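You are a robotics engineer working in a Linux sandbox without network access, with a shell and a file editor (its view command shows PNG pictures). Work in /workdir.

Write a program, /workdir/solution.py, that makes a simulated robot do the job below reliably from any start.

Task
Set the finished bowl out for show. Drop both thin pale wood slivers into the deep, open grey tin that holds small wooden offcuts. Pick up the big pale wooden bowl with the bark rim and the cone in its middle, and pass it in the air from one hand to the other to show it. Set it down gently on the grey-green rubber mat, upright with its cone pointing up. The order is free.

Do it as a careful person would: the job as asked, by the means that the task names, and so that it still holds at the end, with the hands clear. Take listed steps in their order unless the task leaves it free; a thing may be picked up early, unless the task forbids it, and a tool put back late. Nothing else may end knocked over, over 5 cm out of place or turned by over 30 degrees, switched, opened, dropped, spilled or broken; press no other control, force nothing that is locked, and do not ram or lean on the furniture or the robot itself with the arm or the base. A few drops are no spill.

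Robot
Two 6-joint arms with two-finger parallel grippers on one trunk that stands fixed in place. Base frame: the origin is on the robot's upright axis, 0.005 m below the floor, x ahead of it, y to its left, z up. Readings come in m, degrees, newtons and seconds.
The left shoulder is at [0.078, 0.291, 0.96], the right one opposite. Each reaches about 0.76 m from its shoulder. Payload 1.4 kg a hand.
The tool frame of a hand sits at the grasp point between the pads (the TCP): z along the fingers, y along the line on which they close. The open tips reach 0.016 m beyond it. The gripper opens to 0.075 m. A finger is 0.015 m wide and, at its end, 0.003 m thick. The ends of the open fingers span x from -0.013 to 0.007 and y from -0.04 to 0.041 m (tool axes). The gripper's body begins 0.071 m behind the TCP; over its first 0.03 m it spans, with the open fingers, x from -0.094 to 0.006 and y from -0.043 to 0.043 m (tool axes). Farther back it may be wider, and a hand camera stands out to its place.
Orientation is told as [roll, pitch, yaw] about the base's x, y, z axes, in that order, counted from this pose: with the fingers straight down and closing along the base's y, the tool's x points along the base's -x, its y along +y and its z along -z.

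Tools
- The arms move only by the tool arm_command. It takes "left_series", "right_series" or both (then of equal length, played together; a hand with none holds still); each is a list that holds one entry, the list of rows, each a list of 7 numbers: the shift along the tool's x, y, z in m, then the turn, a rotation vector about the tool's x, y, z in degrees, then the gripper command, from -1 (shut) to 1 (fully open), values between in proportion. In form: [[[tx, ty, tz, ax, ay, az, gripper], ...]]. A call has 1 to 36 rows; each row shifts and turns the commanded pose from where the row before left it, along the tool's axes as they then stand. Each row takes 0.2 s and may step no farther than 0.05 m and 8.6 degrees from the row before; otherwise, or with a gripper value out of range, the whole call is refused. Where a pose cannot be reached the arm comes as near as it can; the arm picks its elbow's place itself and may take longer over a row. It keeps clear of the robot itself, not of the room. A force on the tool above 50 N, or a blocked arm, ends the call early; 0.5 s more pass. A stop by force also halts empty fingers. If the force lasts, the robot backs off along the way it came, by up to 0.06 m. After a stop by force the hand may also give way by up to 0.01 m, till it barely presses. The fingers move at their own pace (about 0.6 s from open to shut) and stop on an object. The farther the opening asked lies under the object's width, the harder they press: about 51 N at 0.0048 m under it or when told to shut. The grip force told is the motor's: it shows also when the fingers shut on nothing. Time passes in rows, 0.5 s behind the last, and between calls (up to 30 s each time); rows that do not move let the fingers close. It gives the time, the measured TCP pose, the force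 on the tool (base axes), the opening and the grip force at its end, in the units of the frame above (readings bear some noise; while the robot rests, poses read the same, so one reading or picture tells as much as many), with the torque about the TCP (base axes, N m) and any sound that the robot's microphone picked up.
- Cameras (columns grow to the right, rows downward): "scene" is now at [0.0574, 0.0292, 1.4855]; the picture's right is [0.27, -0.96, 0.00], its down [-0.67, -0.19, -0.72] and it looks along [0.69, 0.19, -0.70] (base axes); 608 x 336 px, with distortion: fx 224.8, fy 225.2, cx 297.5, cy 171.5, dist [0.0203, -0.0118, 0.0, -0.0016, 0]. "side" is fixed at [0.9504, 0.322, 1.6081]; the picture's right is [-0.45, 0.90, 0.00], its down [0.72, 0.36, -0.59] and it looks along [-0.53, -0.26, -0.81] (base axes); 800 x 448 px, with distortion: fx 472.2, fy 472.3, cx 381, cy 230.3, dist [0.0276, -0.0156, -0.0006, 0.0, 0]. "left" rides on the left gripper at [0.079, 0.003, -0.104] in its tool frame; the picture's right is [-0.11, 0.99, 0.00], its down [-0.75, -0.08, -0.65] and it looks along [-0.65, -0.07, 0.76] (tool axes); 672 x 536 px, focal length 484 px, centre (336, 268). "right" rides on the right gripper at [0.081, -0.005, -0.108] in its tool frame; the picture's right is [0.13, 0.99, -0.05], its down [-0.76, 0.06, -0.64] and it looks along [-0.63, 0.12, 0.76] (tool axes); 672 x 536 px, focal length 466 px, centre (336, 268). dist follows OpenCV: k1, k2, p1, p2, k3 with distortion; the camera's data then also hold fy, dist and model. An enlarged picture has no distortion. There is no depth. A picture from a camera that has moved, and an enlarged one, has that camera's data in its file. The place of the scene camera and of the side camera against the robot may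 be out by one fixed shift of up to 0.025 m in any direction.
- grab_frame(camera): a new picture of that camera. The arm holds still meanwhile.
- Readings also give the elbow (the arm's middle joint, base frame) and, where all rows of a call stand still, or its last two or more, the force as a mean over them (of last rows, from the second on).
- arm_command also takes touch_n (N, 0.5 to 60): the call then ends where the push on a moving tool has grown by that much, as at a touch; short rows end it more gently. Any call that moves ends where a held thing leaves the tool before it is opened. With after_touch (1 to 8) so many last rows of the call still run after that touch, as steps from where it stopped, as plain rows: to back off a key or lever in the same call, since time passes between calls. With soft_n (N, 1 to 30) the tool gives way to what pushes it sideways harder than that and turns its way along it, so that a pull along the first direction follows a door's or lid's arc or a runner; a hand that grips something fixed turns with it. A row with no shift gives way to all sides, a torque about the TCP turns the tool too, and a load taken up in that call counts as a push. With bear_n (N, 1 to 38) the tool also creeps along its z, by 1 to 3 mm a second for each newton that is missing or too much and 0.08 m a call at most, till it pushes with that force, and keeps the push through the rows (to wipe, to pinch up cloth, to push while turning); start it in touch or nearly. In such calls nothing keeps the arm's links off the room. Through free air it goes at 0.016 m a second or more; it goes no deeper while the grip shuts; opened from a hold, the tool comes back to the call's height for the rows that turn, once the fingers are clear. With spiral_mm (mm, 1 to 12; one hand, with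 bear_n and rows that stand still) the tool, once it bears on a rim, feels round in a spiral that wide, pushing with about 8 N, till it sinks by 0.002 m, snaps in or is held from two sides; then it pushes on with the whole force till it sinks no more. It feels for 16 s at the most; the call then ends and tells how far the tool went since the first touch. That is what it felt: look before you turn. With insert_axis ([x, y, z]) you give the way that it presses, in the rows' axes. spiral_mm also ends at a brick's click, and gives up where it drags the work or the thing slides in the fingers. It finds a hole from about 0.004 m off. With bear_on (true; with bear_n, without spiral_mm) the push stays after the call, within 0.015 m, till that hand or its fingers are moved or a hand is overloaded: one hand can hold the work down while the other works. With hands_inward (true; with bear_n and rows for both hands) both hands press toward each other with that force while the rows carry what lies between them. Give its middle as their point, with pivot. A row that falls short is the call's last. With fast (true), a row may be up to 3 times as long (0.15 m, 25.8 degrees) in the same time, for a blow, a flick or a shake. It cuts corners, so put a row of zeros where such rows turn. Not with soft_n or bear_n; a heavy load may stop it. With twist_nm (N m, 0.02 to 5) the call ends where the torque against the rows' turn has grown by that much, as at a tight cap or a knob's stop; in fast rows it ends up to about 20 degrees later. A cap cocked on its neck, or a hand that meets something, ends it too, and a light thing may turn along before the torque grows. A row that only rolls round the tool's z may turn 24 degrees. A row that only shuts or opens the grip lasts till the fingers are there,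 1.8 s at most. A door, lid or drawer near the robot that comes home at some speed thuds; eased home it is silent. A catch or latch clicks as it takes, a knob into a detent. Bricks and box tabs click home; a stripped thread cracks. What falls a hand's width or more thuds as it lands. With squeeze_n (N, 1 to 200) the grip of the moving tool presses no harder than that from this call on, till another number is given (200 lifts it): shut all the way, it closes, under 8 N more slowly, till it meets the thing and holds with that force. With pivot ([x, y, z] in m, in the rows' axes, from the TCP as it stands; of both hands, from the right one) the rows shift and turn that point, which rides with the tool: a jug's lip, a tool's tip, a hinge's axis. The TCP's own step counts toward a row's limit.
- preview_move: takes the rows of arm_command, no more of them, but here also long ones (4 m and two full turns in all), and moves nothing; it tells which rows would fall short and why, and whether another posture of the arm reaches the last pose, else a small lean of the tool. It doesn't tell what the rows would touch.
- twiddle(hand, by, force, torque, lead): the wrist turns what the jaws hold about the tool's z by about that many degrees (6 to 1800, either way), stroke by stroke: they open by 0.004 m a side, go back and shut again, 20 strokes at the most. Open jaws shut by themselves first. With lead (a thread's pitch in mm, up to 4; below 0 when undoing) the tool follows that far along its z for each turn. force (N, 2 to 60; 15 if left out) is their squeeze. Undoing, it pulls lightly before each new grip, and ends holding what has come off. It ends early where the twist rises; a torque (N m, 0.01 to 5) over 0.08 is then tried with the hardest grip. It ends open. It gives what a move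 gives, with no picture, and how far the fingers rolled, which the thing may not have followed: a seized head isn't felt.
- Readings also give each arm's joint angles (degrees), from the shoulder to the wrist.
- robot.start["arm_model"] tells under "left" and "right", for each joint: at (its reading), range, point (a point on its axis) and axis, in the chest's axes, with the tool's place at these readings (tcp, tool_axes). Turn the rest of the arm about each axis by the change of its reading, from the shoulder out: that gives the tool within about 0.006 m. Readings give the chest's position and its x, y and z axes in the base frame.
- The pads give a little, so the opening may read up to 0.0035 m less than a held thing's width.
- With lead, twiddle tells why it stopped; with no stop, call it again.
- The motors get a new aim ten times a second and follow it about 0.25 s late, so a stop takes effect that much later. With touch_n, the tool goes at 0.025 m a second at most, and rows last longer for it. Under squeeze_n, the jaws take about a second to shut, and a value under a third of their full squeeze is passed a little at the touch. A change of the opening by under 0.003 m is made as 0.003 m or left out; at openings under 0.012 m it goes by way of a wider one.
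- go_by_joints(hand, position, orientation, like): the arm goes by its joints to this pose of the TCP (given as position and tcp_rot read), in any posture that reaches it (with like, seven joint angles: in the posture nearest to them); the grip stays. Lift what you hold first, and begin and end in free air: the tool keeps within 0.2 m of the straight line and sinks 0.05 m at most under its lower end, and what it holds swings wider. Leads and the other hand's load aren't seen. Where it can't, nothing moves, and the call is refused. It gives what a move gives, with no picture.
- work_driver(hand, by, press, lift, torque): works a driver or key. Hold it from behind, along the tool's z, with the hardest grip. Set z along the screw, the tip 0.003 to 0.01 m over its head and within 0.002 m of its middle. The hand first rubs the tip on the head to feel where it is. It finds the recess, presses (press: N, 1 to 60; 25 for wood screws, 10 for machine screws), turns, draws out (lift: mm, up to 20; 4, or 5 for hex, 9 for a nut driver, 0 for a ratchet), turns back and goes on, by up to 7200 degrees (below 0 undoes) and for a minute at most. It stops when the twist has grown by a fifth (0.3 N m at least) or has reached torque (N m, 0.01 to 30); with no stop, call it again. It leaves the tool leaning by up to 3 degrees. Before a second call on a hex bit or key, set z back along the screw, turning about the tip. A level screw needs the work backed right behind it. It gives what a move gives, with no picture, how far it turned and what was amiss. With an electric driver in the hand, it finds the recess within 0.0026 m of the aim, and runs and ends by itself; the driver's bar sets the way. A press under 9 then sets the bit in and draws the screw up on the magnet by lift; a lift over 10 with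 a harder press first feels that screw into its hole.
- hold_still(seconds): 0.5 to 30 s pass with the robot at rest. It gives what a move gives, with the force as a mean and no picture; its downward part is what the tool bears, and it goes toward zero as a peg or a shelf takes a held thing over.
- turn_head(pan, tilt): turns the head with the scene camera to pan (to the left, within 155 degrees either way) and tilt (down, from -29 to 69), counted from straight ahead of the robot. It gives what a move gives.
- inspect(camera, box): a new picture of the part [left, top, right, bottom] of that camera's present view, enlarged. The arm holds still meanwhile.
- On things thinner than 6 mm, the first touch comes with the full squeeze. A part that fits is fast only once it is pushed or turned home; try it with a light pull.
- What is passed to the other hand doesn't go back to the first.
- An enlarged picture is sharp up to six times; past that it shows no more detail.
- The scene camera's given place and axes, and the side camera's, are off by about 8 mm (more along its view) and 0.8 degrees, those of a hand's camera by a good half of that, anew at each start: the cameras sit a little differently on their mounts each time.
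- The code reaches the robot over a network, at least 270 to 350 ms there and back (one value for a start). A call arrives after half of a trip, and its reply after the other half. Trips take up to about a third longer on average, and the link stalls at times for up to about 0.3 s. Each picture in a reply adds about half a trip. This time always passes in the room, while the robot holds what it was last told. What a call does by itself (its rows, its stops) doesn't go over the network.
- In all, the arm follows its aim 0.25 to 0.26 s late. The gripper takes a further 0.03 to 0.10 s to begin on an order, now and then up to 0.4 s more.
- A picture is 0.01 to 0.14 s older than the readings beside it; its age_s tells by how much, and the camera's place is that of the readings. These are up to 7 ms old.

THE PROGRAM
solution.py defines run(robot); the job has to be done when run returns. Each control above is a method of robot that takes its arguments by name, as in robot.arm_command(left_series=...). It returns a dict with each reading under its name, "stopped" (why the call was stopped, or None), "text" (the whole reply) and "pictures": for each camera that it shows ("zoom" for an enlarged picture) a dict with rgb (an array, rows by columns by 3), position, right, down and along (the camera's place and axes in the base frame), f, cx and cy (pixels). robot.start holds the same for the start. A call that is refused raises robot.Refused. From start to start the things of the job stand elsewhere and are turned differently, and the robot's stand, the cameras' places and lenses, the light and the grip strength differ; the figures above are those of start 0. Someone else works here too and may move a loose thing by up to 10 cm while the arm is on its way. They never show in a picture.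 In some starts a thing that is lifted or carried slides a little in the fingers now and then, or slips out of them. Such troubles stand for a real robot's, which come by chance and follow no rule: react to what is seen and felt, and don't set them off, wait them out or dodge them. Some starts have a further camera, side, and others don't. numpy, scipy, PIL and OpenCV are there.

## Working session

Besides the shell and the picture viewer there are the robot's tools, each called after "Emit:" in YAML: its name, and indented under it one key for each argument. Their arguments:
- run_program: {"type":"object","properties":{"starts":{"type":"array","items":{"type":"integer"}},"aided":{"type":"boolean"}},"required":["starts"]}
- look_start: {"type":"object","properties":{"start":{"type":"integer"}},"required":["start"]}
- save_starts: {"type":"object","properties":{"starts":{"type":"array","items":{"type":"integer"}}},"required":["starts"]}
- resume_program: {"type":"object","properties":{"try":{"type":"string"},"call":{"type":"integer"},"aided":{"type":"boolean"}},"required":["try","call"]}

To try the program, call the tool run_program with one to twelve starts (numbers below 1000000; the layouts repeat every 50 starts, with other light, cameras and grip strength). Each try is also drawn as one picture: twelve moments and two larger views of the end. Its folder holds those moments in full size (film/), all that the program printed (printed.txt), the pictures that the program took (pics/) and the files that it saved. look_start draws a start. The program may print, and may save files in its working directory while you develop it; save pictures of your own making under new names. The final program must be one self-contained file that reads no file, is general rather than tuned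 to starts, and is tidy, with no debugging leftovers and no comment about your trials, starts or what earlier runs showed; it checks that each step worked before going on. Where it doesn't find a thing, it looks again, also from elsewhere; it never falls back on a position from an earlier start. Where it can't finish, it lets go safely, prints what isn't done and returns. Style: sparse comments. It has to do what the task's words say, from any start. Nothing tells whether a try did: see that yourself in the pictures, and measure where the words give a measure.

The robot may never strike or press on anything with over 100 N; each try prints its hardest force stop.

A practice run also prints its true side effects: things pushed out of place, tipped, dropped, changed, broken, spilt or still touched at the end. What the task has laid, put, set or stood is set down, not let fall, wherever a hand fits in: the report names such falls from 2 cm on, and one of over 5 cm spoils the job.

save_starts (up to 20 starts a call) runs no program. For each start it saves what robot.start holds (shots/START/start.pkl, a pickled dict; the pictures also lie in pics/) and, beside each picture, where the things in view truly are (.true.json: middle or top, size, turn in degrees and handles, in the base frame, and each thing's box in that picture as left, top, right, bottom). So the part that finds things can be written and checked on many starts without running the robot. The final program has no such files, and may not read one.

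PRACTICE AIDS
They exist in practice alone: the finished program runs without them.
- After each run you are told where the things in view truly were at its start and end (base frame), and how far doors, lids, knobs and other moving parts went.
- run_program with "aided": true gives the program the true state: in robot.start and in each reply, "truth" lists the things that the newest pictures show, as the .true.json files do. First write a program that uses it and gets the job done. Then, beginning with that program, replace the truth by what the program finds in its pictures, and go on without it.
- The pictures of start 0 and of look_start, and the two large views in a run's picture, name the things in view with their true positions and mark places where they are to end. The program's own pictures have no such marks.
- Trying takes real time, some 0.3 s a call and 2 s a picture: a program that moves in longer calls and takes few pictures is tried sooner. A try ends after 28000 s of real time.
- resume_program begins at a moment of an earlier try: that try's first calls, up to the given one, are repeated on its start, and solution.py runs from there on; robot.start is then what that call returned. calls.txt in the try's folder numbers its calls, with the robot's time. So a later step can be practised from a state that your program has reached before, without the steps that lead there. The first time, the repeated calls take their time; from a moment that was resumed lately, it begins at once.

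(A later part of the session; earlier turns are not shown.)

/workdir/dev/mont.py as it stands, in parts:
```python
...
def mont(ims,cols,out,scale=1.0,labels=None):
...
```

View /workdir/runs/034_start340/film.png

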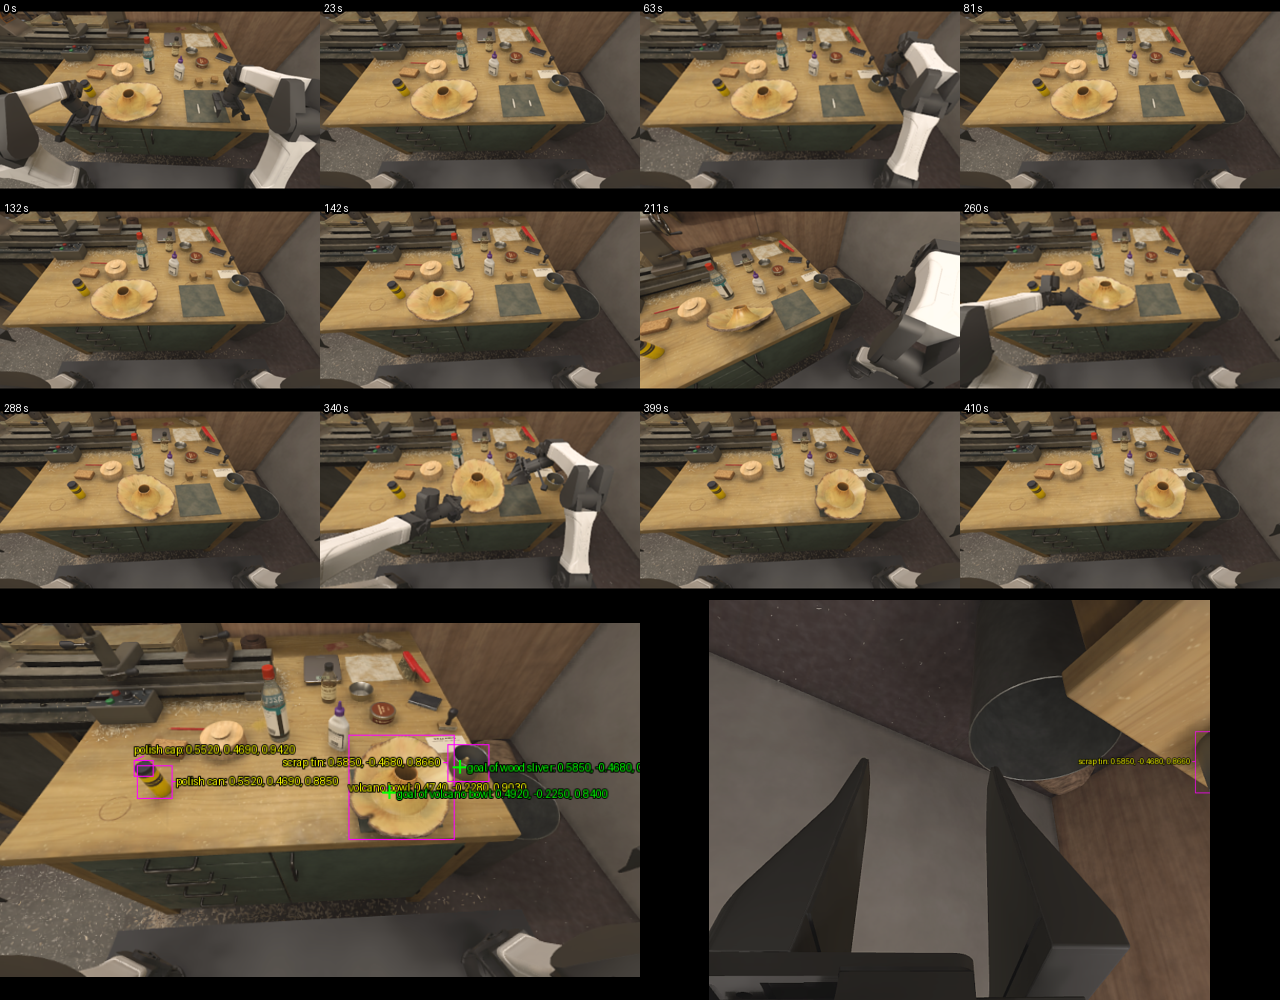

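View /workdir/runs/034_start199/film.png

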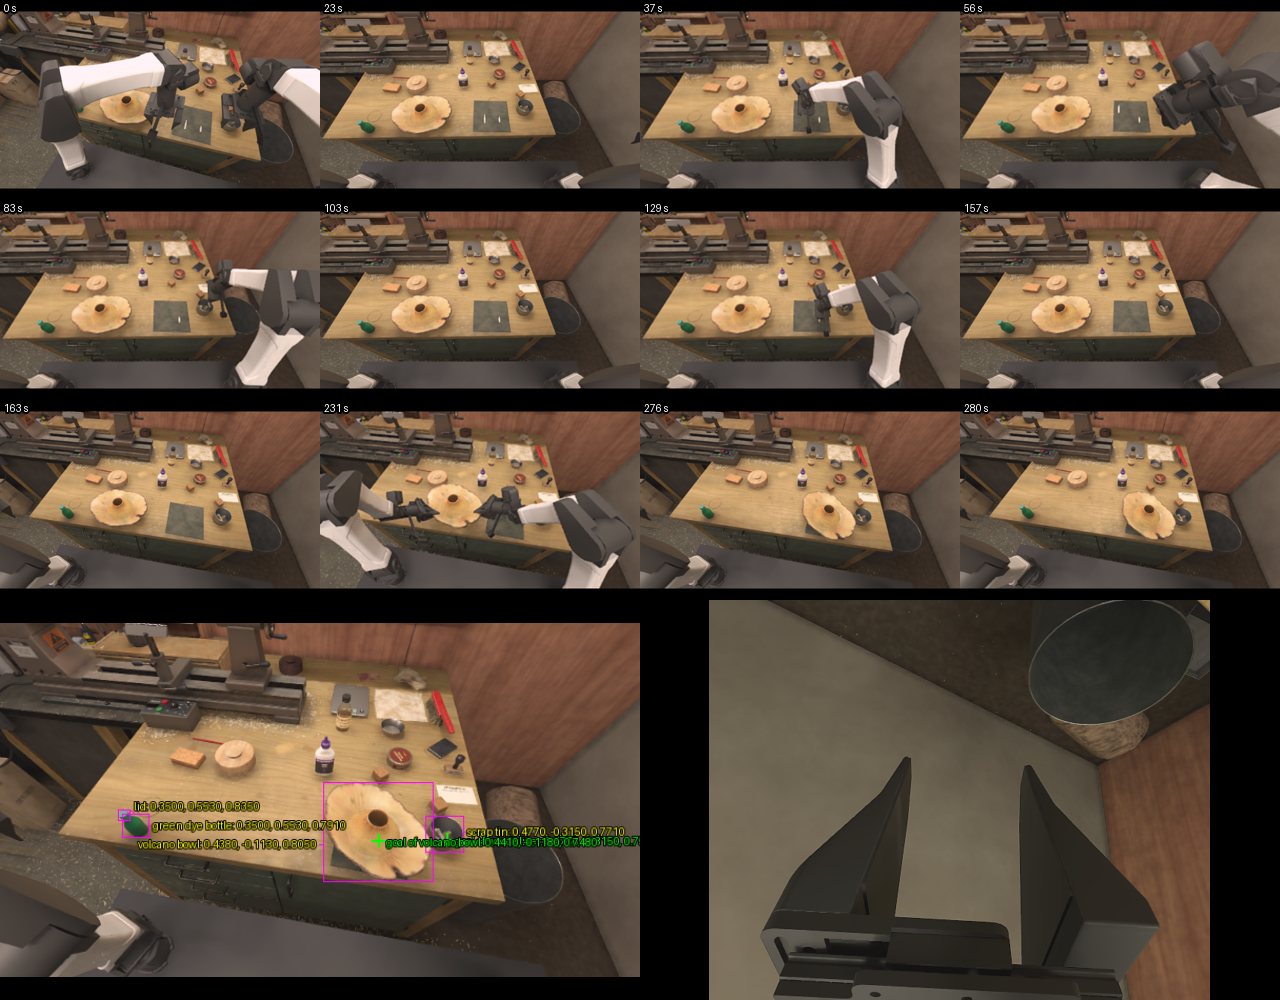

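```bash
cd /workdir/runs/034_start340; ls; cat printed.txt; sed -n 75,175p calls.txt | cut -c1-200; ls pics | tr '\n' ' ' | cut -c1-3000
```

```text
calls.txt
film
film.png
pics
printed.txt
solution.py
Setback: a move was cut short: stopped in row 17 (left hand): the held thing left the tool; the commanded pose is now the measured one.
Done.
75 135.9 s inspect
76 136.6 s grab_frame
77 137.1 s inspect
78 138.7 s turn_head
79 139.1 s grab_frame
80 139.6 s inspect
81 140.2 s inspect
82 140.9 s grab_frame
83 141.5 s inspect
84 142.3 s grab_frame
85 142.9 s inspect
86 152.2 s arm_command
87 155.9 s arm_command
88 156.3 s inspect
89 156.9 s grab_frame
90 160.4 s arm_command
91 160.8 s inspect
92 161.5 s grab_frame
93 164.7 s arm_command
94 166.6 s arm_command
95 169.8 s arm_command
96 174.0 s arm_command
97 174.4 s inspect
98 177.5 s arm_command
99 177.9 s inspect
100 182.9 s arm_command
101 184.0 s go_by_joints
102 185.1 s go_by_joints
103 187.9 s arm_command
104 192.8 s arm_command
105 197.7 s arm_command
106 198.1 s grab_frame
107 198.6 s inspect
108 199.3 s inspect
109 199.9 s inspect
110 200.5 s inspect
111 201.1 s inspect
112 201.7 s inspect
113 202.3 s inspect
114 204.2 s turn_head
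115 204.6 s grab_frame
116 205.1 s inspect
117 205.8 s inspect
118 206.3 s inspect
119 206.9 s inspect
120 207.5 s inspect
121 208.1 s inspect
122 208.7 s inspect
123 210.8 s turn_head
124 211.2 s grab_frame
125 211.8 s inspect
126 212.4 s inspect
127 213.1 s inspect
128 213.7 s inspect
129 214.3 s inspect
130 214.9 s inspect
131 215.4 s inspect
132 217.3 s turn_head
133 217.6 s grab_frame
134 218.2 s inspect
135 218.8 s inspect
136 219.4 s inspect
137 220.0 s inspect
138 220.5 s inspect
139 221.1 s inspect
140 221.7 s inspect
141 223.4 s turn_head
142 223.8 s grab_frame
143 224.3 s inspect
144 228.9 s inspect
145 229.6 s grab_frame
146 230.2 s inspect
147 230.9 s grab_frame
148 231.5 s inspect
149 235.8 s arm_command
150 239.6 s arm_command
151 240.0 s inspect
152 240.6 s grab_frame
153 244.1 s arm_command
154 244.5 s inspect
155 245.1 s grab_frame
156 248.4 s arm_command
157 250.3 s arm_command
158 253.5 s arm_command
159 259.9 s arm_command
160 266.4 s arm_command
161 271.7 s arm_command
162 275.6 s arm_command
163 278.5 s arm_command
164 284.0 s arm_command
165 284.4 s grab_frame
166 284.9 s inspect
167 285.5 s inspect
168 286.2 s grab_frame
169 286.8 s inspect
170 287.5 s grab_frame
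171 288.1 s inspect
172 296.4 s arm_command
173 300.2 s arm_command
174 300.6 s inspect
175 301.2 s grab_frame
000_left.json 000_left.png 000_right.json 000_right.png 000_scene.json 000_scene.png 000_side.json 000_side.png 004_scene.json 004_scene.png 005_zoom.json 005_zoom.png 008_left.json 008_left.png 009_right.json 009_right.png 012_scene.json 012_scene.png 013_zoom.json 013_zoom.png 014_zoom.json 014_zoom.png 015_scene.json 015_scene.png 016_zoom.json 016_zoom.png 017_scene.json 017_scene.png 018_zoom.json 018_zoom.png 019_scene.json 019_scene.png 020_zoom.json 020_zoom.png 024_right.json 024_right.png 027_right.json 027_right.png 030_right.json 030_right.png 039_right.json 039_right.png 042_right.json 042_right.png 050_scene.json 050_scene.png 051_zoom.json 051_zoom.png 052_zoom.json 052_zoom.png 053_scene.json 053_scene.png 054_zoom.json 054_zoom.png 055_scene.json 055_scene.png 056_zoom.json 056_zoom.png 057_scene.json 057_scene.png 058_zoom.json 058_zoom.png 062_right.json 062_right.png 065_right.json 065_right.png 068_right.json 068_right.png 077_right.json 077_right.png 080_right.json 080_right.png 087_scene.json 087_scene.png 088_zoom.json 088_zoom.png 089_zoom.json 089_zoom.png 090_scene.json 090_scene.png 091_zoom.json 091_zoom.png 092_scene.json 092_scene.png 093_zoom.json 093_zoom.png 094_scene.json 094_scene.png 095_zoom.json 095_zoom.png 097_scene.json 097_scene.png 098_zoom.json 098_zoom.png 099_zoom.json 099_zoom.png 100_scene.json 100_scene.png 101_zoom.json 101_zoom.png 102_scene.json 102_scene.png 103_zoom.json 103_zoom.png 107_zoom.json 107_zoom.png 108_left.json 108_left.png 111_zoom.json 111_zoom.png 112_left.json 112_left.png 118_zoom.json 118_zoom.png 120_zoom.json 120_zoom.png 129_scene.json 129_scene.png 130_zoom.json 130_zoom.png 131_zoom.json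 131_zoom.png 132_zoom.json 132_zoom.png 133_zoom.json 133_zoom.png 134_zoom.json 134_zoom.png 135_zoom.json 135_zoom.png 136_zoom.json 136_zoom.png 138_scene.json 138_scene.png 139_zoom.json 139_zoom.png 140_zoom.json 140_zoom.png 141_zoom.json 141_zoom.png 142_zoom.json 142_zoom.png 143_zoom.json 143_zoom.png 144_zoom.json 144_zoom.png 145_zoom.json 145_zoom.png 147_scene.json 147_scene.png 148_zoom.json 148_zoom.png 149_zoom.json 149_zoom.png 150_zoom.json 150_zoom.png 151_zoom.json 151_zoom.png 152_zoom.json 152_zoom.png 153_zoom.json 153_zoom.png 154_zoom.json 154_zoom.png 156_scene.json 156_scene.png 157_zoom.json 157_zoom.png 158_zoom.json 158_zoom.png 159_zoom.json 159_zoom.png 160_zoom.json 160_zoom.png 161_zoom.json 161_zoom.png 162_zoom.json 162_zoom.png 163_zoom.json 163_zoom.png 165_scene.json 165_scene.png 166_zoom.json 166_zoom.png 167_zoom.json 167_zoom.png 168_scene.json 168_scene.png 169_zoom.json 169_zoom.png 170_scene.json 170_scene.png 171_zoom.json 171_zoom.png 174_zoom.json 174_zoom.png 175_left.json 175_left.png 178_zoom.json 178_zoom.png 179_left.json 179_left.png 191_scene.json 191_scene.png 192_zoom.json 192_zoom.png 193_zoom.json 193_zoom.png 194_scene.json 194_scene.png 195_zoom.json 195_zoom.png 196_scene.json 196_scene.png 197_zoom.json 197_zoom.png 200_zo
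```

Emit:
run_program:
  starts: [400,403,406,409,412,415,420,426,429,437,441,446]

```text
start 400: the program ran to its end; ended at 287 s after 153 calls; force stops 0; side effects: none; picture: runs/035_start400/film.png
truly, at the start (base frame, m): wood sliver middle [0.492, 0.045, 0.769], turned 2.0 degrees; scrap tin middle [0.556, -0.194, 0.789], turned -117.0 degrees; wood sliver middle [0.492, -0.04, 0.769], turned 2.0 degrees; volcano bowl middle [0.521, 0.315, 0.82], turned -83.0 degrees; rubber mat top [0.52, 0.008, 0.767], turned 0.0 degrees; rubber mat middle [0.52, 0.008, 0.765], turned 2.0 degrees; parted off stub middle [0.545, -0.178, 0.78], turned -117.0 degrees; parted off stub middle [0.547, -0.211, 0.777], turned -117.0 degrees; parted off stub middle [0.575, -0.193, 0.777], turned -117.0 degrees
truly, at the end (base frame, m): wood sliver middle [0.553, -0.189, 0.771], turned 38.0 degrees; scrap tin middle [0.556, -0.194, 0.789], turned -117.0 degrees; wood sliver middle [0.566, -0.184, 0.771], turned 38.0 degrees; volcano bowl middle [0.521, 0.007, 0.825], turned -98.0 degrees; rubber mat top [0.521, 0.009, 0.767], turned 0.0 degrees
truly, parts that move: bench cupboard door turns from 0 (shut) to 100 (open) degrees: 0 at the start, 0 to 0 on the way, 0 at the end; top drawer slides from 0 (shut) to 341 (open) mm: 0 at the start, 0 to 0 on the way, 0 at the end; second drawer slides from 0 (shut) to 341 (open) mm: 0 at the start, 0 to 0 on the way, 0 at the end
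Setback: the sliver no longer lies where it lay.
Done.

start 403: the program ran to its end; ended at 281 s after 153 calls; force stops 0; side effects: none; picture: runs/035_start403/film.png
truly, at the start (base frame, m): wood sliver middle [0.443, 0.113, 0.829], turned 4.0 degrees; scrap tin middle [0.432, -0.194, 0.851], turned 151.0 degrees; wood sliver middle [0.447, 0.02, 0.829], turned 4.0 degrees; volcano bowl middle [0.452, 0.356, 0.884], turned 8.0 degrees; rubber mat top [0.476, 0.073, 0.827], turned 2.0 degrees; parted off stub middle [0.433, -0.216, 0.839], turned 151.0 degrees; parted off stub middle [0.413, -0.184, 0.837], turned 151.0 degrees; parted off stub middle [0.45, -0.183, 0.841], turned 151.0 degrees; glue bottle middle [0.615, -0.238, 0.919], turned 43.0 degrees; felt wax applicator middle [0.668, -0.325, 0.843], turned 43.0 degrees
truly, at the end (base frame, m): wood sliver middle [0.432, -0.2, 0.834], turned -2.0 degrees; scrap tin middle [0.432, -0.194, 0.851], turned 151.0 degrees; wood sliver middle [0.445, -0.201, 0.828], turned -42.0 degrees; volcano bowl middle [0.476, 0.071, 0.89], turned -37.0 degrees; rubber mat top [0.477, 0.074, 0.827], turned 2.0 degrees; parted off stub middle [0.432, -0.217, 0.839], turned 152.0 degrees
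truly, parts that move: bench cupboard door turns from 0 (shut) to 100 (open) degrees: 0 at the start, 0 to 0 on the way, 0 at the end; top drawer slides from 0 (shut) to 372 (open) mm: 0 at the start, 0 to 0 on the way, 0 at the end; second drawer slides from 0 (shut) to 372 (open) mm: 0 at the start, 0 to 0 on the way, 0 at the end
Setback: the sliver no longer lies where it lay.
Done.

start 406: the program ran to its end; ended at 253 s after 136 calls; force stops 0; side effects: none; picture: runs/035_start406/film.png
truly, at the start (base frame, m): wood sliver middle [0.501, 0.02, 0.76], turned 1.0 degrees; scrap tin middle [0.494, -0.298, 0.781], turned 149.0 degrees; wood sliver middle [0.5, -0.064, 0.76], turned 1.0 degrees; volcano bowl middle [0.48, 0.355, 0.81], turned -166.0 degrees; rubber mat top [0.528, -0.018, 0.758], turned -1.0 degrees; parted off stub middle [0.476, -0.287, 0.768], turned 149.0 degrees; parted off stub middle [0.511, -0.288, 0.772], turned 149.0 degrees; parted off stub middle [0.494, -0.318, 0.769], turned 149.0 degrees; rubber mat middle [0.528, -0.018, 0.756], turned 1.0 degrees
truly, at the end (base frame, m): wood sliver middle [0.491, -0.304, 0.763], turned -2.0 degrees; scrap tin middle [0.494, -0.298, 0.781], turned 149.0 degrees; wood sliver middle [0.495, -0.302, 0.759], turned 1.0 degrees; volcano bowl middle [0.526, -0.021, 0.815], turned 150.0 degrees; rubber mat top [0.528, -0.018, 0.758], turned -1.0 degrees
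truly, parts that move: bench cupboard door turns from 0 (shut) to 100 (open) degrees: 0 at the start, 0 to 0 on the way, 0 at the end; top drawer slides from 0 (shut) to 336 (open) mm: 0 at the start, 0 to 0 on the way, 0 at the end; second drawer slides from 0 (shut) to 336 (open) mm: 0 at the start, 0 to 0 on the way, 0 at the end; third drawer slides from 0 (shut) to 336 (open) mm: 0 at the start, 0 to 0 on the way, 0 at the end
Done.

start 409: the program ran to its end; ended at 319 s after 176 calls; force stops 0; side effects: none; picture: runs/035_start409/film.png
truly, at the start (base frame, m): wood sliver middle [0.468, -0.17, 0.784], turned 4.0 degrees; scrap tin middle [0.47, -0.404, 0.805], turned 46.0 degrees; wood sliver middle [0.471, -0.257, 0.784], turned 4.0 degrees; volcano bowl middle [0.502, 0.08, 0.835], turned 178.0 degrees; rubber mat top [0.498, -0.208, 0.782], turned 2.0 degrees; parted off stub middle [0.45, -0.399, 0.792], turned 46.0 degrees; rubber mat middle [0.498, -0.208, 0.779], turned 4.0 degrees; parted off stub middle [0.476, -0.423, 0.794], turned 46.0 degrees
truly, at the end (base frame, m): wood sliver middle [0.468, -0.412, 0.788], turned 25.0 degrees; scrap tin middle [0.47, -0.404, 0.805], turned 46.0 degrees; wood sliver middle [0.484, -0.409, 0.782], turned -20.0 degrees; volcano bowl middle [0.495, -0.21, 0.84], turned 163.0 degrees; rubber mat top [0.499, -0.208, 0.782], turned 2.0 degrees; parted off stub middle [0.45, -0.399, 0.792], turned 46.0 degrees; parted off stub middle [0.476, -0.424, 0.794], turned 46.0 degrees; parted off stub middle [0.484, -0.389, 0.792], turned 47.0 degrees
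truly, parts that move: bench cupboard door turns from 0 (shut) to 100 (open) degrees: 0 at the start, 0 to 0 on the way, 0 at the end; top drawer slides from 0 (shut) to 347 (open) mm: 0 at the start, 0 to 0 on the way, 0 at the end; second drawer slides from 0 (shut) to 347 (open) mm: 0 at the start, 0 to 0 on the way, 0 at the end
Setback: the sliver no longer lies where it lay.
Setback: a move was cut short: stopped in row 8 (left hand): the held thing left the tool; the commanded pose is now the measured one.
Done.

start 412: the program ran to its end; ended at 257 s after 137 calls; force stops 0; side effects: none; picture: runs/035_start412/film.png
truly, at the start (base frame, m): wood sliver middle [0.492, -0.012, 0.867], turned 5.0 degrees; scrap tin middle [0.502, -0.403, 0.891], turned -92.0 degrees; wood sliver middle [0.497, -0.109, 0.867], turned 5.0 degrees; volcano bowl middle [0.529, 0.303, 0.925], turned -86.0 degrees; rubber mat top [0.526, -0.053, 0.865], turned 3.0 degrees; parted off stub middle [0.501, -0.426, 0.876], turned -92.0 degrees; rubber mat middle [0.526, -0.053, 0.862], turned 5.0 degrees; felt wax applicator middle [0.716, -0.298, 0.882], turned -4.0 degrees; top drawer middle [0.574, 0.466, 0.72], slid to 0.0 (shut 0.0, open 0.388); oil applicator middle [0.727, -0.201, 0.882], turned -12.0 degrees; mount board show card middle [0.754, -0.469, 0.86], turned -87.0 degrees; second drawer middle [0.573, 0.466, 0.582], slid to 0.0 (shut 0.0, open 0.388); bench cupboard door middle [0.401, -0.161, 0.473], turned to 0.0 degrees (shut 0.0, open 100.0)
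truly, at the end (base frame, m): wood sliver middle [0.498, -0.409, 0.87], turned -5.0 degrees; scrap tin middle [0.502, -0.403, 0.891], turned -92.0 degrees; wood sliver middle [0.49, -0.412, 0.866], turned 24.0 degrees; volcano bowl middle [0.522, -0.057, 0.93], turned -162.0 degrees; rubber mat top [0.527, -0.053, 0.865], turned 3.0 degrees; parted off stub middle [0.501, -0.427, 0.876], turned -93.0 degrees; parted off stub middle [0.522, -0.392, 0.877], turned -92.0 degrees
truly, parts that move: top drawer slides from 0 (shut) to 388 (open) mm: 0 at the start, 0 to 0 on the way, 0 at the end; second drawer slides from 0 (shut) to 388 (open) mm: 0 at the start, 0 to 0 on the way, 0 at the end; bench cupboard door turns from 0 (shut) to 100 (open) degrees: 0 at the start, 0 to 0 on the way, 0 at the end
Done.

start 415: the program ran to its end; ended at 246 s after 135 calls; force stops 0; side effects: none; picture: runs/035_start415/film.png
truly, at the start (base frame, m): wood sliver middle [0.408, -0.069, 0.775], turned -4.0 degrees; scrap tin middle [0.47, -0.372, 0.796], turned -86.0 degrees; wood sliver middle [0.399, -0.155, 0.775], turned -4.0 degrees; volcano bowl middle [0.469, 0.141, 0.827], turned -6.0 degrees; rubber mat top [0.433, -0.11, 0.774], turned -6.0 degrees; parted off stub middle [0.452, -0.363, 0.786], turned -86.0 degrees; parted off stub middle [0.486, -0.361, 0.785], turned -86.0 degrees; rubber mat middle [0.433, -0.11, 0.771], turned -4.0 degrees; parted off stub middle [0.471, -0.392, 0.783], turned -86.0 degrees; felt wax applicator middle [0.634, -0.313, 0.789], turned 15.0 degrees; oil applicator middle [0.655, -0.189, 0.789], turned 36.0 degrees; mount board show card middle [0.622, -0.412, 0.769], turned -88.0 degrees
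truly, at the end (base frame, m): wood sliver middle [0.461, -0.378, 0.781], turned 2.0 degrees; scrap tin middle [0.47, -0.372, 0.796], turned -86.0 degrees; wood sliver middle [0.46, -0.381, 0.774], turned 37.0 degrees; volcano bowl middle [0.428, -0.11, 0.832], turned -21.0 degrees; rubber mat top [0.433, -0.109, 0.774], turned -6.0 degrees; parted off stub middle [0.452, -0.363, 0.786], turned -86.0 degrees; parted off stub middle [0.471, -0.392, 0.783], turned -86.0 degrees
truly, parts that move: bench cupboard door turns from 0 (shut) to 100 (open) degrees: 0 at the start, 0 to 0 on the way, 0 at the end; top drawer slides from 0 (shut) to 345 (open) mm: 0 at the start, 0 to 0 on the way, 0 at the end; second drawer slides from 0 (shut) to 345 (open) mm: 0 at the start, 0 to 0 on the way, 0 at the end
Done.

start 420: the program ran to its end; ended at 246 s after 134 calls; force stops 0; side effects: none; picture: runs/035_start420/film.png
truly, at the start (base frame, m): wood sliver middle [0.427, -0.138, 0.868], turned 0.0 degrees; scrap tin middle [0.392, -0.481, 0.892], turned 99.0 degrees; wood sliver middle [0.423, -0.234, 0.868], turned 0.0 degrees; volcano bowl middle [0.496, 0.24, 0.925], turned 83.0 degrees; rubber mat top [0.457, -0.182, 0.866], turned -2.0 degrees; rubber mat middle [0.457, -0.182, 0.863], turned 0.0 degrees; parted off stub middle [0.413, -0.49, 0.881], turned 99.0 degrees; parted off stub middle [0.374, -0.496, 0.878], turned 99.0 degrees; deionised water bottle middle [0.436, 0.561, 0.988], turned 94.0 degrees; felt wax applicator middle [0.637, -0.387, 0.883], turned 12.0 degrees; oil applicator middle [0.686, -0.237, 0.883], turned 22.0 degrees; lid middle [0.436, 0.561, 1.107], turned 94.0 degrees; top drawer middle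 [0.575, 0.419, 0.722], slid to 0.0 (shut 0.0, open 0.384); oil bottle middle [0.6, 0.517, 0.936], turned 36.0 degrees; mount board show card middle [0.679, -0.518, 0.862], turned -87.0 degrees; lid middle [0.6, 0.517, 1.006], turned 36.0 degrees
truly, at the end (base frame, m): wood sliver middle [0.379, -0.476, 0.876], turned 11.0 degrees; scrap tin middle [0.392, -0.481, 0.892], turned 99.0 degrees; wood sliver middle [0.387, -0.477, 0.87], turned 16.0 degrees; volcano bowl middle [0.455, -0.181, 0.931], turned 8.0 degrees; rubber mat top [0.458, -0.181, 0.866], turned -2.0 degrees; parted off stub middle [0.374, -0.496, 0.878], turned 99.0 degrees; lid middle [0.436, 0.561, 1.107], turned 94.0 degrees; parted off stub middle [0.414, -0.49, 0.881], turned 99.0 degrees; deionised water bottle middle [0.436, 0.561, 0.988], turned 94.0 degrees
truly, parts that move: top drawer slides from 0 (shut) to 384 (open) mm: 0 at the start, 0 to 0 on the way, 0 at the end; bench cupboard door turns from 0 (shut) to 100 (open) degrees: 0 at the start, 0 to 0 on the way, 0 at the end
Done.

start 426: the program ran to its end; ended at 249 s after 131 calls; force stops 0; side effects: none; picture: runs/035_start426/film.png
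truly, at the start (base frame, m): wood sliver middle [0.473, -0.053, 0.865], turned -1.0 degrees; scrap tin middle [0.5, -0.386, 0.888], turned -132.0 degrees; wood sliver middle [0.468, -0.15, 0.865], turned -1.0 degrees; volcano bowl middle [0.507, 0.268, 0.923], turned 80.0 degrees; rubber mat top [0.503, -0.098, 0.863], turned -3.0 degrees; parted off stub middle [0.493, -0.365, 0.877], turned -132.0 degrees; parted off stub middle [0.485, -0.402, 0.874], turned -132.0 degrees; parted off stub middle [0.522, -0.39, 0.875], turned -132.0 degrees; rubber mat middle [0.503, -0.098, 0.861], turned -1.0 degrees; felt wax applicator middle [0.675, -0.373, 0.879], turned -66.0 degrees; lid middle [0.512, 0.582, 1.001], turned 2.0 degrees; oil applicator middle [0.707, -0.29, 0.879], turned 65.0 degrees; oil bottle middle [0.512, 0.582, 0.932], turned 2.0 degrees; mount board show card middle [0.717, -0.486, 0.859], turned -89.0 degrees; rubber stamp middle [0.777, -0.511, 0.9], turned -97.0 degrees; bench cupboard door middle [0.384, -0.149, 0.472], turned to 0.0 degrees (shut 0.0, open 100.0)
truly, at the end (base frame, m): wood sliver middle [0.487, -0.386, 0.876], turned -11.0 degrees; scrap tin middle [0.5, -0.386, 0.888], turned -132.0 degrees; wood sliver middle [0.489, -0.383, 0.864], turned 5.0 degrees; volcano bowl middle [0.499, -0.095, 0.928], turned -9.0 degrees; rubber mat top [0.504, -0.098, 0.863], turned -3.0 degrees; lid middle [0.512, 0.582, 1.001], turned 2.0 degrees; oil bottle middle [0.512, 0.582, 0.932], turned 2.0 degrees; parted off stub middle [0.485, -0.402, 0.874], turned -132.0 degrees; parted off stub middle [0.493, -0.365, 0.877], turned -132.0 degrees; parted off stub middle [0.522, -0.39, 0.875], turned -132.0 degrees
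truly, parts that move: bench cupboard door turns from 0 (shut) to 100 (open) degrees: 0 at the start, 0 to 0 on the way, 0 at the end; top drawer slides from 0 (shut) to 387 (open) mm: 0 at the start, 0 to 0 on the way, 0 at the end
Done.

start 429: the program ran to its end; ended at 280 s after 141 calls; force stops 0; side effects: none; picture: runs/035_start429/film.png
truly, at the start (base frame, m): wood sliver middle [0.568, -0.066, 0.789], turned 0.0 degrees; scrap tin middle [0.509, -0.296, 0.81], turned 48.0 degrees; wood sliver middle [0.565, -0.153, 0.789], turned 0.0 degrees; volcano bowl middle [0.66, 0.189, 0.841], turned 84.0 degrees; rubber mat top [0.596, -0.106, 0.787], turned -2.0 degrees; parted off stub middle [0.489, -0.292, 0.799], turned 48.0 degrees; parted off stub middle [0.523, -0.281, 0.797], turned 48.0 degrees; parted off stub middle [0.516, -0.315, 0.8], turned 48.0 degrees; rubber mat middle [0.596, -0.106, 0.785], turned 0.0 degrees
truly, at the end (base frame, m): wood sliver middle [0.505, -0.302, 0.788], turned 21.0 degrees; scrap tin middle [0.509, -0.296, 0.81], turned 48.0 degrees; wood sliver middle [0.502, -0.31, 0.791], turned 84.0 degrees; volcano bowl middle [0.568, -0.103, 0.846], turned -66.0 degrees; rubber mat top [0.597, -0.102, 0.787], turned -3.0 degrees
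truly, parts that move: bench cupboard door turns from 0 (shut) to 100 (open) degrees: 0 at the start, 0 to 0 on the way, 0 at the end; top drawer slides from 0 (shut) to 349 (open) mm: 0 at the start, 0 to 0 on the way, 0 at the end
Done.

start 437: the program ran to its end; ended at 255 s after 135 calls; force stops 0; side effects: none; picture: runs/035_start437/film.png
truly, at the start (base frame, m): wood sliver middle [0.461, -0.094, 0.844], turned 8.0 degrees; scrap tin middle [0.607, -0.343, 0.868], turned 75.0 degrees; wood sliver middle [0.471, -0.188, 0.844], turned 8.0 degrees; volcano bowl middle [0.558, 0.16, 0.9], turned -1.0 degrees; rubber mat top [0.496, -0.133, 0.842], turned 6.0 degrees; oil bottle middle [0.501, -0.44, 0.912], turned 114.0 degrees; lid middle [0.501, -0.44, 0.983], turned 114.0 degrees; rubber mat middle [0.496, -0.133, 0.839], turned 8.0 degrees; penetrating oil can middle [0.486, 0.392, 0.921], turned 64.0 degrees; lid middle [0.486, 0.392, 0.996], turned 64.0 degrees; parted off stub middle [0.623, -0.359, 0.856], turned 75.0 degrees; felt wax applicator middle [0.705, -0.243, 0.856], turned -17.0 degrees; top drawer middle [0.537, 0.495, 0.701], slid to 0.0 (shut 0.0, open 0.376); oil applicator middle [0.713, -0.132, 0.856], turned 20.0 degrees; mount board show card middle [0.748, -0.407, 0.837], turned -86.0 degrees; birch blank middle [0.71, 0.43, 0.868], turned 5.0 degrees
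truly, at the end (base frame, m): wood sliver middle [0.606, -0.338, 0.85], turned -15.0 degrees; scrap tin middle [0.607, -0.343, 0.868], turned 75.0 degrees; wood sliver middle [0.607, -0.336, 0.843], turned -18.0 degrees; volcano bowl middle [0.5, -0.125, 0.905], turned -76.0 degrees; rubber mat top [0.5, -0.123, 0.842], turned 6.0 degrees; lid middle [0.486, 0.392, 0.996], turned 64.0 degrees; lid middle [0.501, -0.44, 0.983], turned 114.0 degrees; penetrating oil can middle [0.486, 0.392, 0.921], turned 64.0 degrees; oil bottle middle [0.501, -0.44, 0.912], turned 114.0 degrees
truly, parts that move: top drawer slides from 0 (shut) to 376 (open) mm: 0 at the start, 0 to 0 on the way, 0 at the end; bench cupboard door turns from 0 (shut) to 100 (open) degrees: 0 at the start, 0 to 0 on the way, 0 at the end
Done.

start 441: the program ran to its end; ended at 247 s after 136 calls; force stops 0; side effects: none; picture: runs/035_start441/film.png
truly, at the start (base frame, m): wood sliver middle [0.501, -0.034, 0.781], turned 2.0 degrees; scrap tin middle [0.566, -0.385, 0.802], turned 58.0 degrees; wood sliver middle [0.5, -0.122, 0.781], turned 2.0 degrees; volcano bowl middle [0.532, 0.265, 0.834], turned 92.0 degrees; rubber mat top [0.53, -0.073, 0.78], turned 0.0 degrees; rubber mat middle [0.53, -0.073, 0.777], turned 2.0 degrees; parted off stub middle [0.547, -0.385, 0.79], turned 58.0 degrees; parted off stub middle [0.577, -0.369, 0.79], turned 58.0 degrees; parted off stub middle [0.576, -0.403, 0.793], turned 58.0 degrees
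truly, at the end (base frame, m): wood sliver middle [0.577, -0.391, 0.794], turned -4.0 degrees; scrap tin middle [0.566, -0.385, 0.802], turned 58.0 degrees; wood sliver middle [0.585, -0.389, 0.78], turned 169.0 degrees; volcano bowl middle [0.529, -0.076, 0.839], turned 31.0 degrees; rubber mat top [0.53, -0.073, 0.78], turned -1.0 degrees
truly, parts that move: bench cupboard door turns from 0 (shut) to 100 (open) degrees: 0 at the start, 0 to 0 on the way, 0 at the end; top drawer slides from 0 (shut) to 350 (open) mm: 0 at the start, 0 to 0 on the way, 0 at the end; second drawer slides from 0 (shut) to 350 (open) mm: 0 at the start, 0 to 0 on the way, 0 at the end
Done.

start 446: the program ran to its end; ended at 289 s after 156 calls; force stops 0; side effects: none; picture: runs/035_start446/film.png
truly, at the start (base frame, m): wood sliver middle [0.429, 0.121, 0.838], turned 1.0 degrees; scrap tin middle [0.525, -0.255, 0.862], turned 137.0 degrees; wood sliver middle [0.427, 0.027, 0.838], turned 1.0 degrees; volcano bowl middle [0.515, 0.373, 0.893], turned -176.0 degrees; rubber mat top [0.459, 0.078, 0.836], turned -1.0 degrees; parted off stub middle [0.52, -0.277, 0.847], turned 137.0 degrees; parted off stub middle [0.508, -0.239, 0.846], turned 137.0 degrees; parted off stub middle [0.546, -0.248, 0.849], turned 137.0 degrees; rubber mat middle [0.459, 0.078, 0.833], turned 1.0 degrees; polish can middle [0.627, -0.411, 0.88], turned 9.0 degrees; polish cap middle [0.627, -0.411, 0.937], turned 9.0 degrees; felt wax applicator middle [0.659, -0.248, 0.853], turned 16.0 degrees; oil applicator middle [0.652, -0.154, 0.853], turned 32.0 degrees; mount board show card middle [0.728, -0.384, 0.831], turned -83.0 degrees; top drawer middle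 [0.513, 0.506, 0.697], slid to 0.0 (shut 0.0, open 0.372); rubber stamp middle [0.839, -0.354, 0.871], turned -85.0 degrees
truly, at the end (base frame, m): wood sliver middle [0.514, -0.256, 0.844], turned -9.0 degrees; scrap tin middle [0.525, -0.255, 0.862], turned 137.0 degrees; wood sliver middle [0.529, -0.265, 0.84], turned -66.0 degrees; volcano bowl middle [0.461, 0.082, 0.899], turned 155.0 degrees; rubber mat top [0.46, 0.083, 0.836], turned -2.0 degrees
truly, parts that move: top drawer slides from 0 (shut) to 372 (open) mm: 0 at the start, 0 to 0 on the way, 0 at the end; bench cupboard door turns from 0 (shut) to 100 (open) degrees: 0 at the start, 0 to 0 on the way, 0 at the end; second drawer slides from 0 (shut) to 372 (open) mm: 0 at the start, 0 to 0 on the way, 0 at the end
Setback: the sliver no longer lies where it lay.
Done.
```

View /workdir/runs/035_start409/film.png

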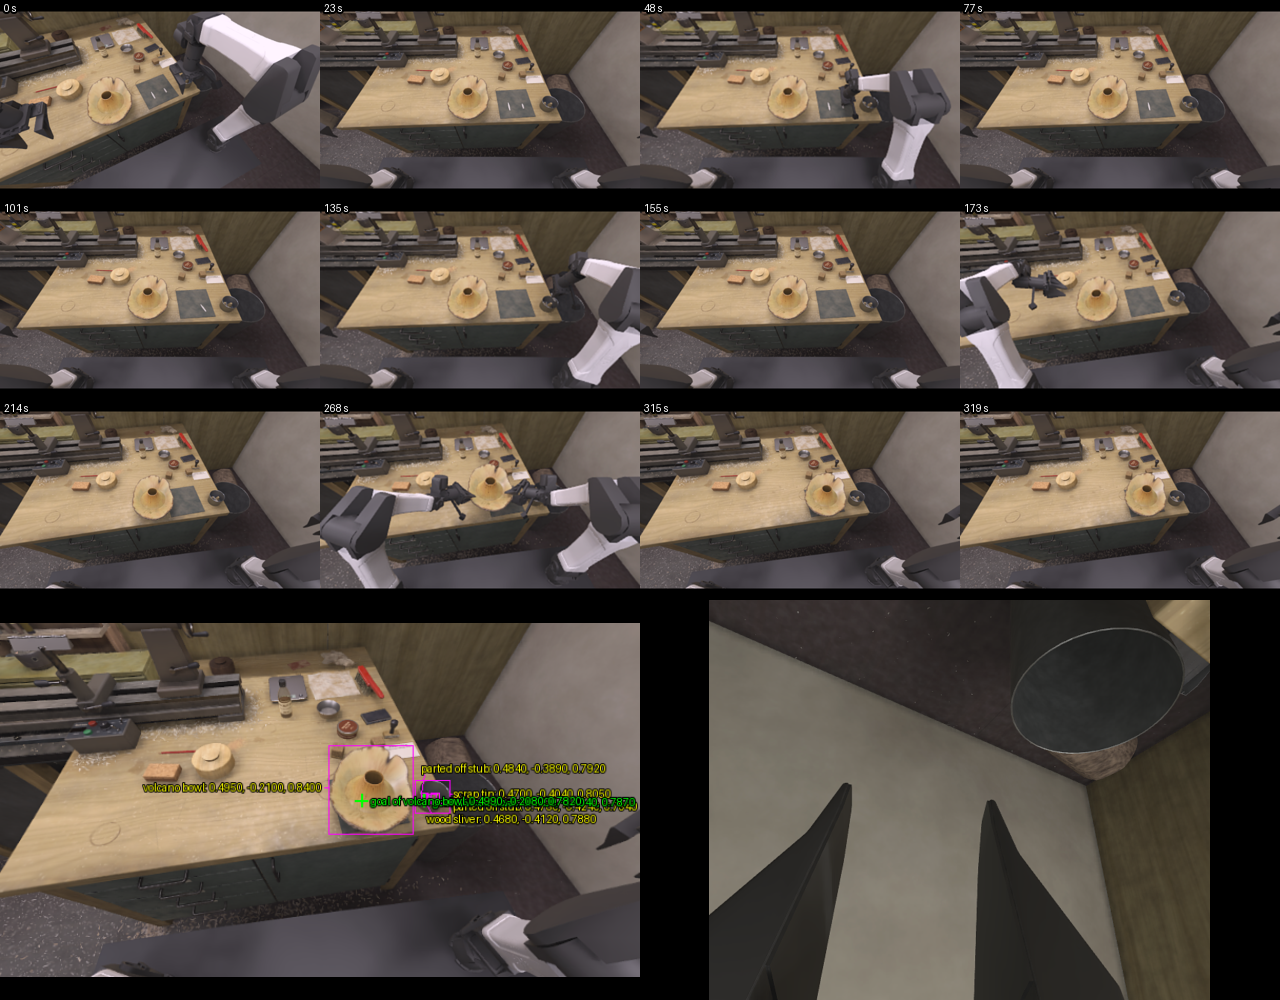

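```bash
cd /workdir/runs; cat ../dev/mont.py; for d in 035_start406 035_start409; do ls $d/pics | grep png | tail -32 | tr '\n' ' '; echo; done; grep -n -B12 -A3 go_by_joints 035_start409/calls.txt | head -40; for d in 034_* 035_*; do cmp -s $d/solution.py ../solution.py || echo differs $d; done
```

```text
import sys,cv2,numpy as np
def mont(ims,cols,out,scale=1.0,labels=None):
    ims=[cv2.imread(i) if isinstance(i,str) else i for i in ims]
    h=max(i.shape[0] for i in ims); w=max(i.shape[1] for i in ims)
    rows=(len(ims)+cols-1)//cols
    M=np.zeros((rows*h,cols*w,3),np.uint8)
    for k,i in enumerate(ims):
        if i.ndim==2: i=cv2.cvtColor(i,cv2.COLOR_GRAY2BGR)
        i=i.copy()
        if labels: cv2.putText(i,str(labels[k]),(5,20),0,0.6,(0,255,255),2)
        M[k//cols*h:k//cols*h+i.shape[0],k%cols*w:k%cols*w+i.shape[1]]=i
    if scale!=1: M=cv2.resize(M,None,fx=scale,fy=scale,interpolation=cv2.INTER_AREA)
    cv2.imwrite(out,M)
if __name__=='__main__':
    f=sys.argv[4:]
    mont(f,int(sys.argv[2]),sys.argv[1],float(sys.argv[3]),['/'.join(x.split('/')[-3:]).replace('pics/','') for x in f])
094_scene.png 095_zoom.png 097_scene.png 098_zoom.png 099_zoom.png 100_scene.png 101_zoom.png 102_scene.png 103_zoom.png 107_zoom.png 108_left.png 111_zoom.png 112_left.png 119_zoom.png 121_zoom.png 123_zoom.png 127_zoom.png 128_right.png 132_zoom.png 133_right.png 144_zoom.png 145_zoom.png 147_zoom.png 148_zoom.png 150_zoom.png 157_scene.png 158_zoom.png 159_zoom.png 160_scene.png 161_zoom.png 162_scene.png 163_zoom.png 
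135_zoom.png 138_zoom.png 145_scene.png 146_zoom.png 147_zoom.png 148_scene.png 149_zoom.png 150_scene.png 151_zoom.png 154_zoom.png 155_left.png 159_zoom.png 160_left.png 165_zoom.png 167_zoom.png 169_zoom.png 173_zoom.png 174_right.png 176_zoom.png 177_right.png 187_zoom.png 188_zoom.png 190_zoom.png 191_zoom.png 193_zoom.png 199_scene.png 200_zoom.png 201_zoom.png 202_scene.png 203_zoom.png 204_scene.png 205_zoom.png 
106-106 177.4 s arm_command
107-107 179.2 s arm_command
108-108 179.5 s inspect
109-109 180.1 s grab_frame
110-110 183.3 s arm_command
111-111 185.2 s arm_command
112-112 188.3 s arm_command
113-113 192.6 s arm_command
114-114 192.9 s inspect
115-115 196.1 s arm_command
116-116 196.5 s inspect
117-117 199.8 s arm_command
118:118 200.9 s go_by_joints
119:119 201.9 s go_by_joints
120-120 204.8 s arm_command
121-121 210.5 s arm_command
122-122 210.8 s grab_frame
```

```bash
cd /workdir/runs; cat > /tmp/m.py <<'E'
import glob,sys,cv2,os
sys.path.insert(0,'/workdir/dev')
from mont import mont
for run in ('034','035'):
    ims,labs=[],[]
    for d in sorted(glob.glob(run+'_*')):
        f=sorted(glob.glob(d+'/pics/*.png'))
        i=max(k for k,x in enumerate(f) if x.endswith(('_left.png','_right.png')))
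        for k,t in ((i-1,'before'),(i+1,'after')):
            im=cv2.imread(f[k]); ims.append(cv2.resize(im,(280,int(280*im.shape[0]/im.shape[1])),interpolation=cv2.INTER_AREA)); labs.append(d[9:]+' '+t)
    mont(ims,6,f'/tmp/pass_{run}.png',1,labs)
E
python /tmp/m.py
```

```text
(no output)
```

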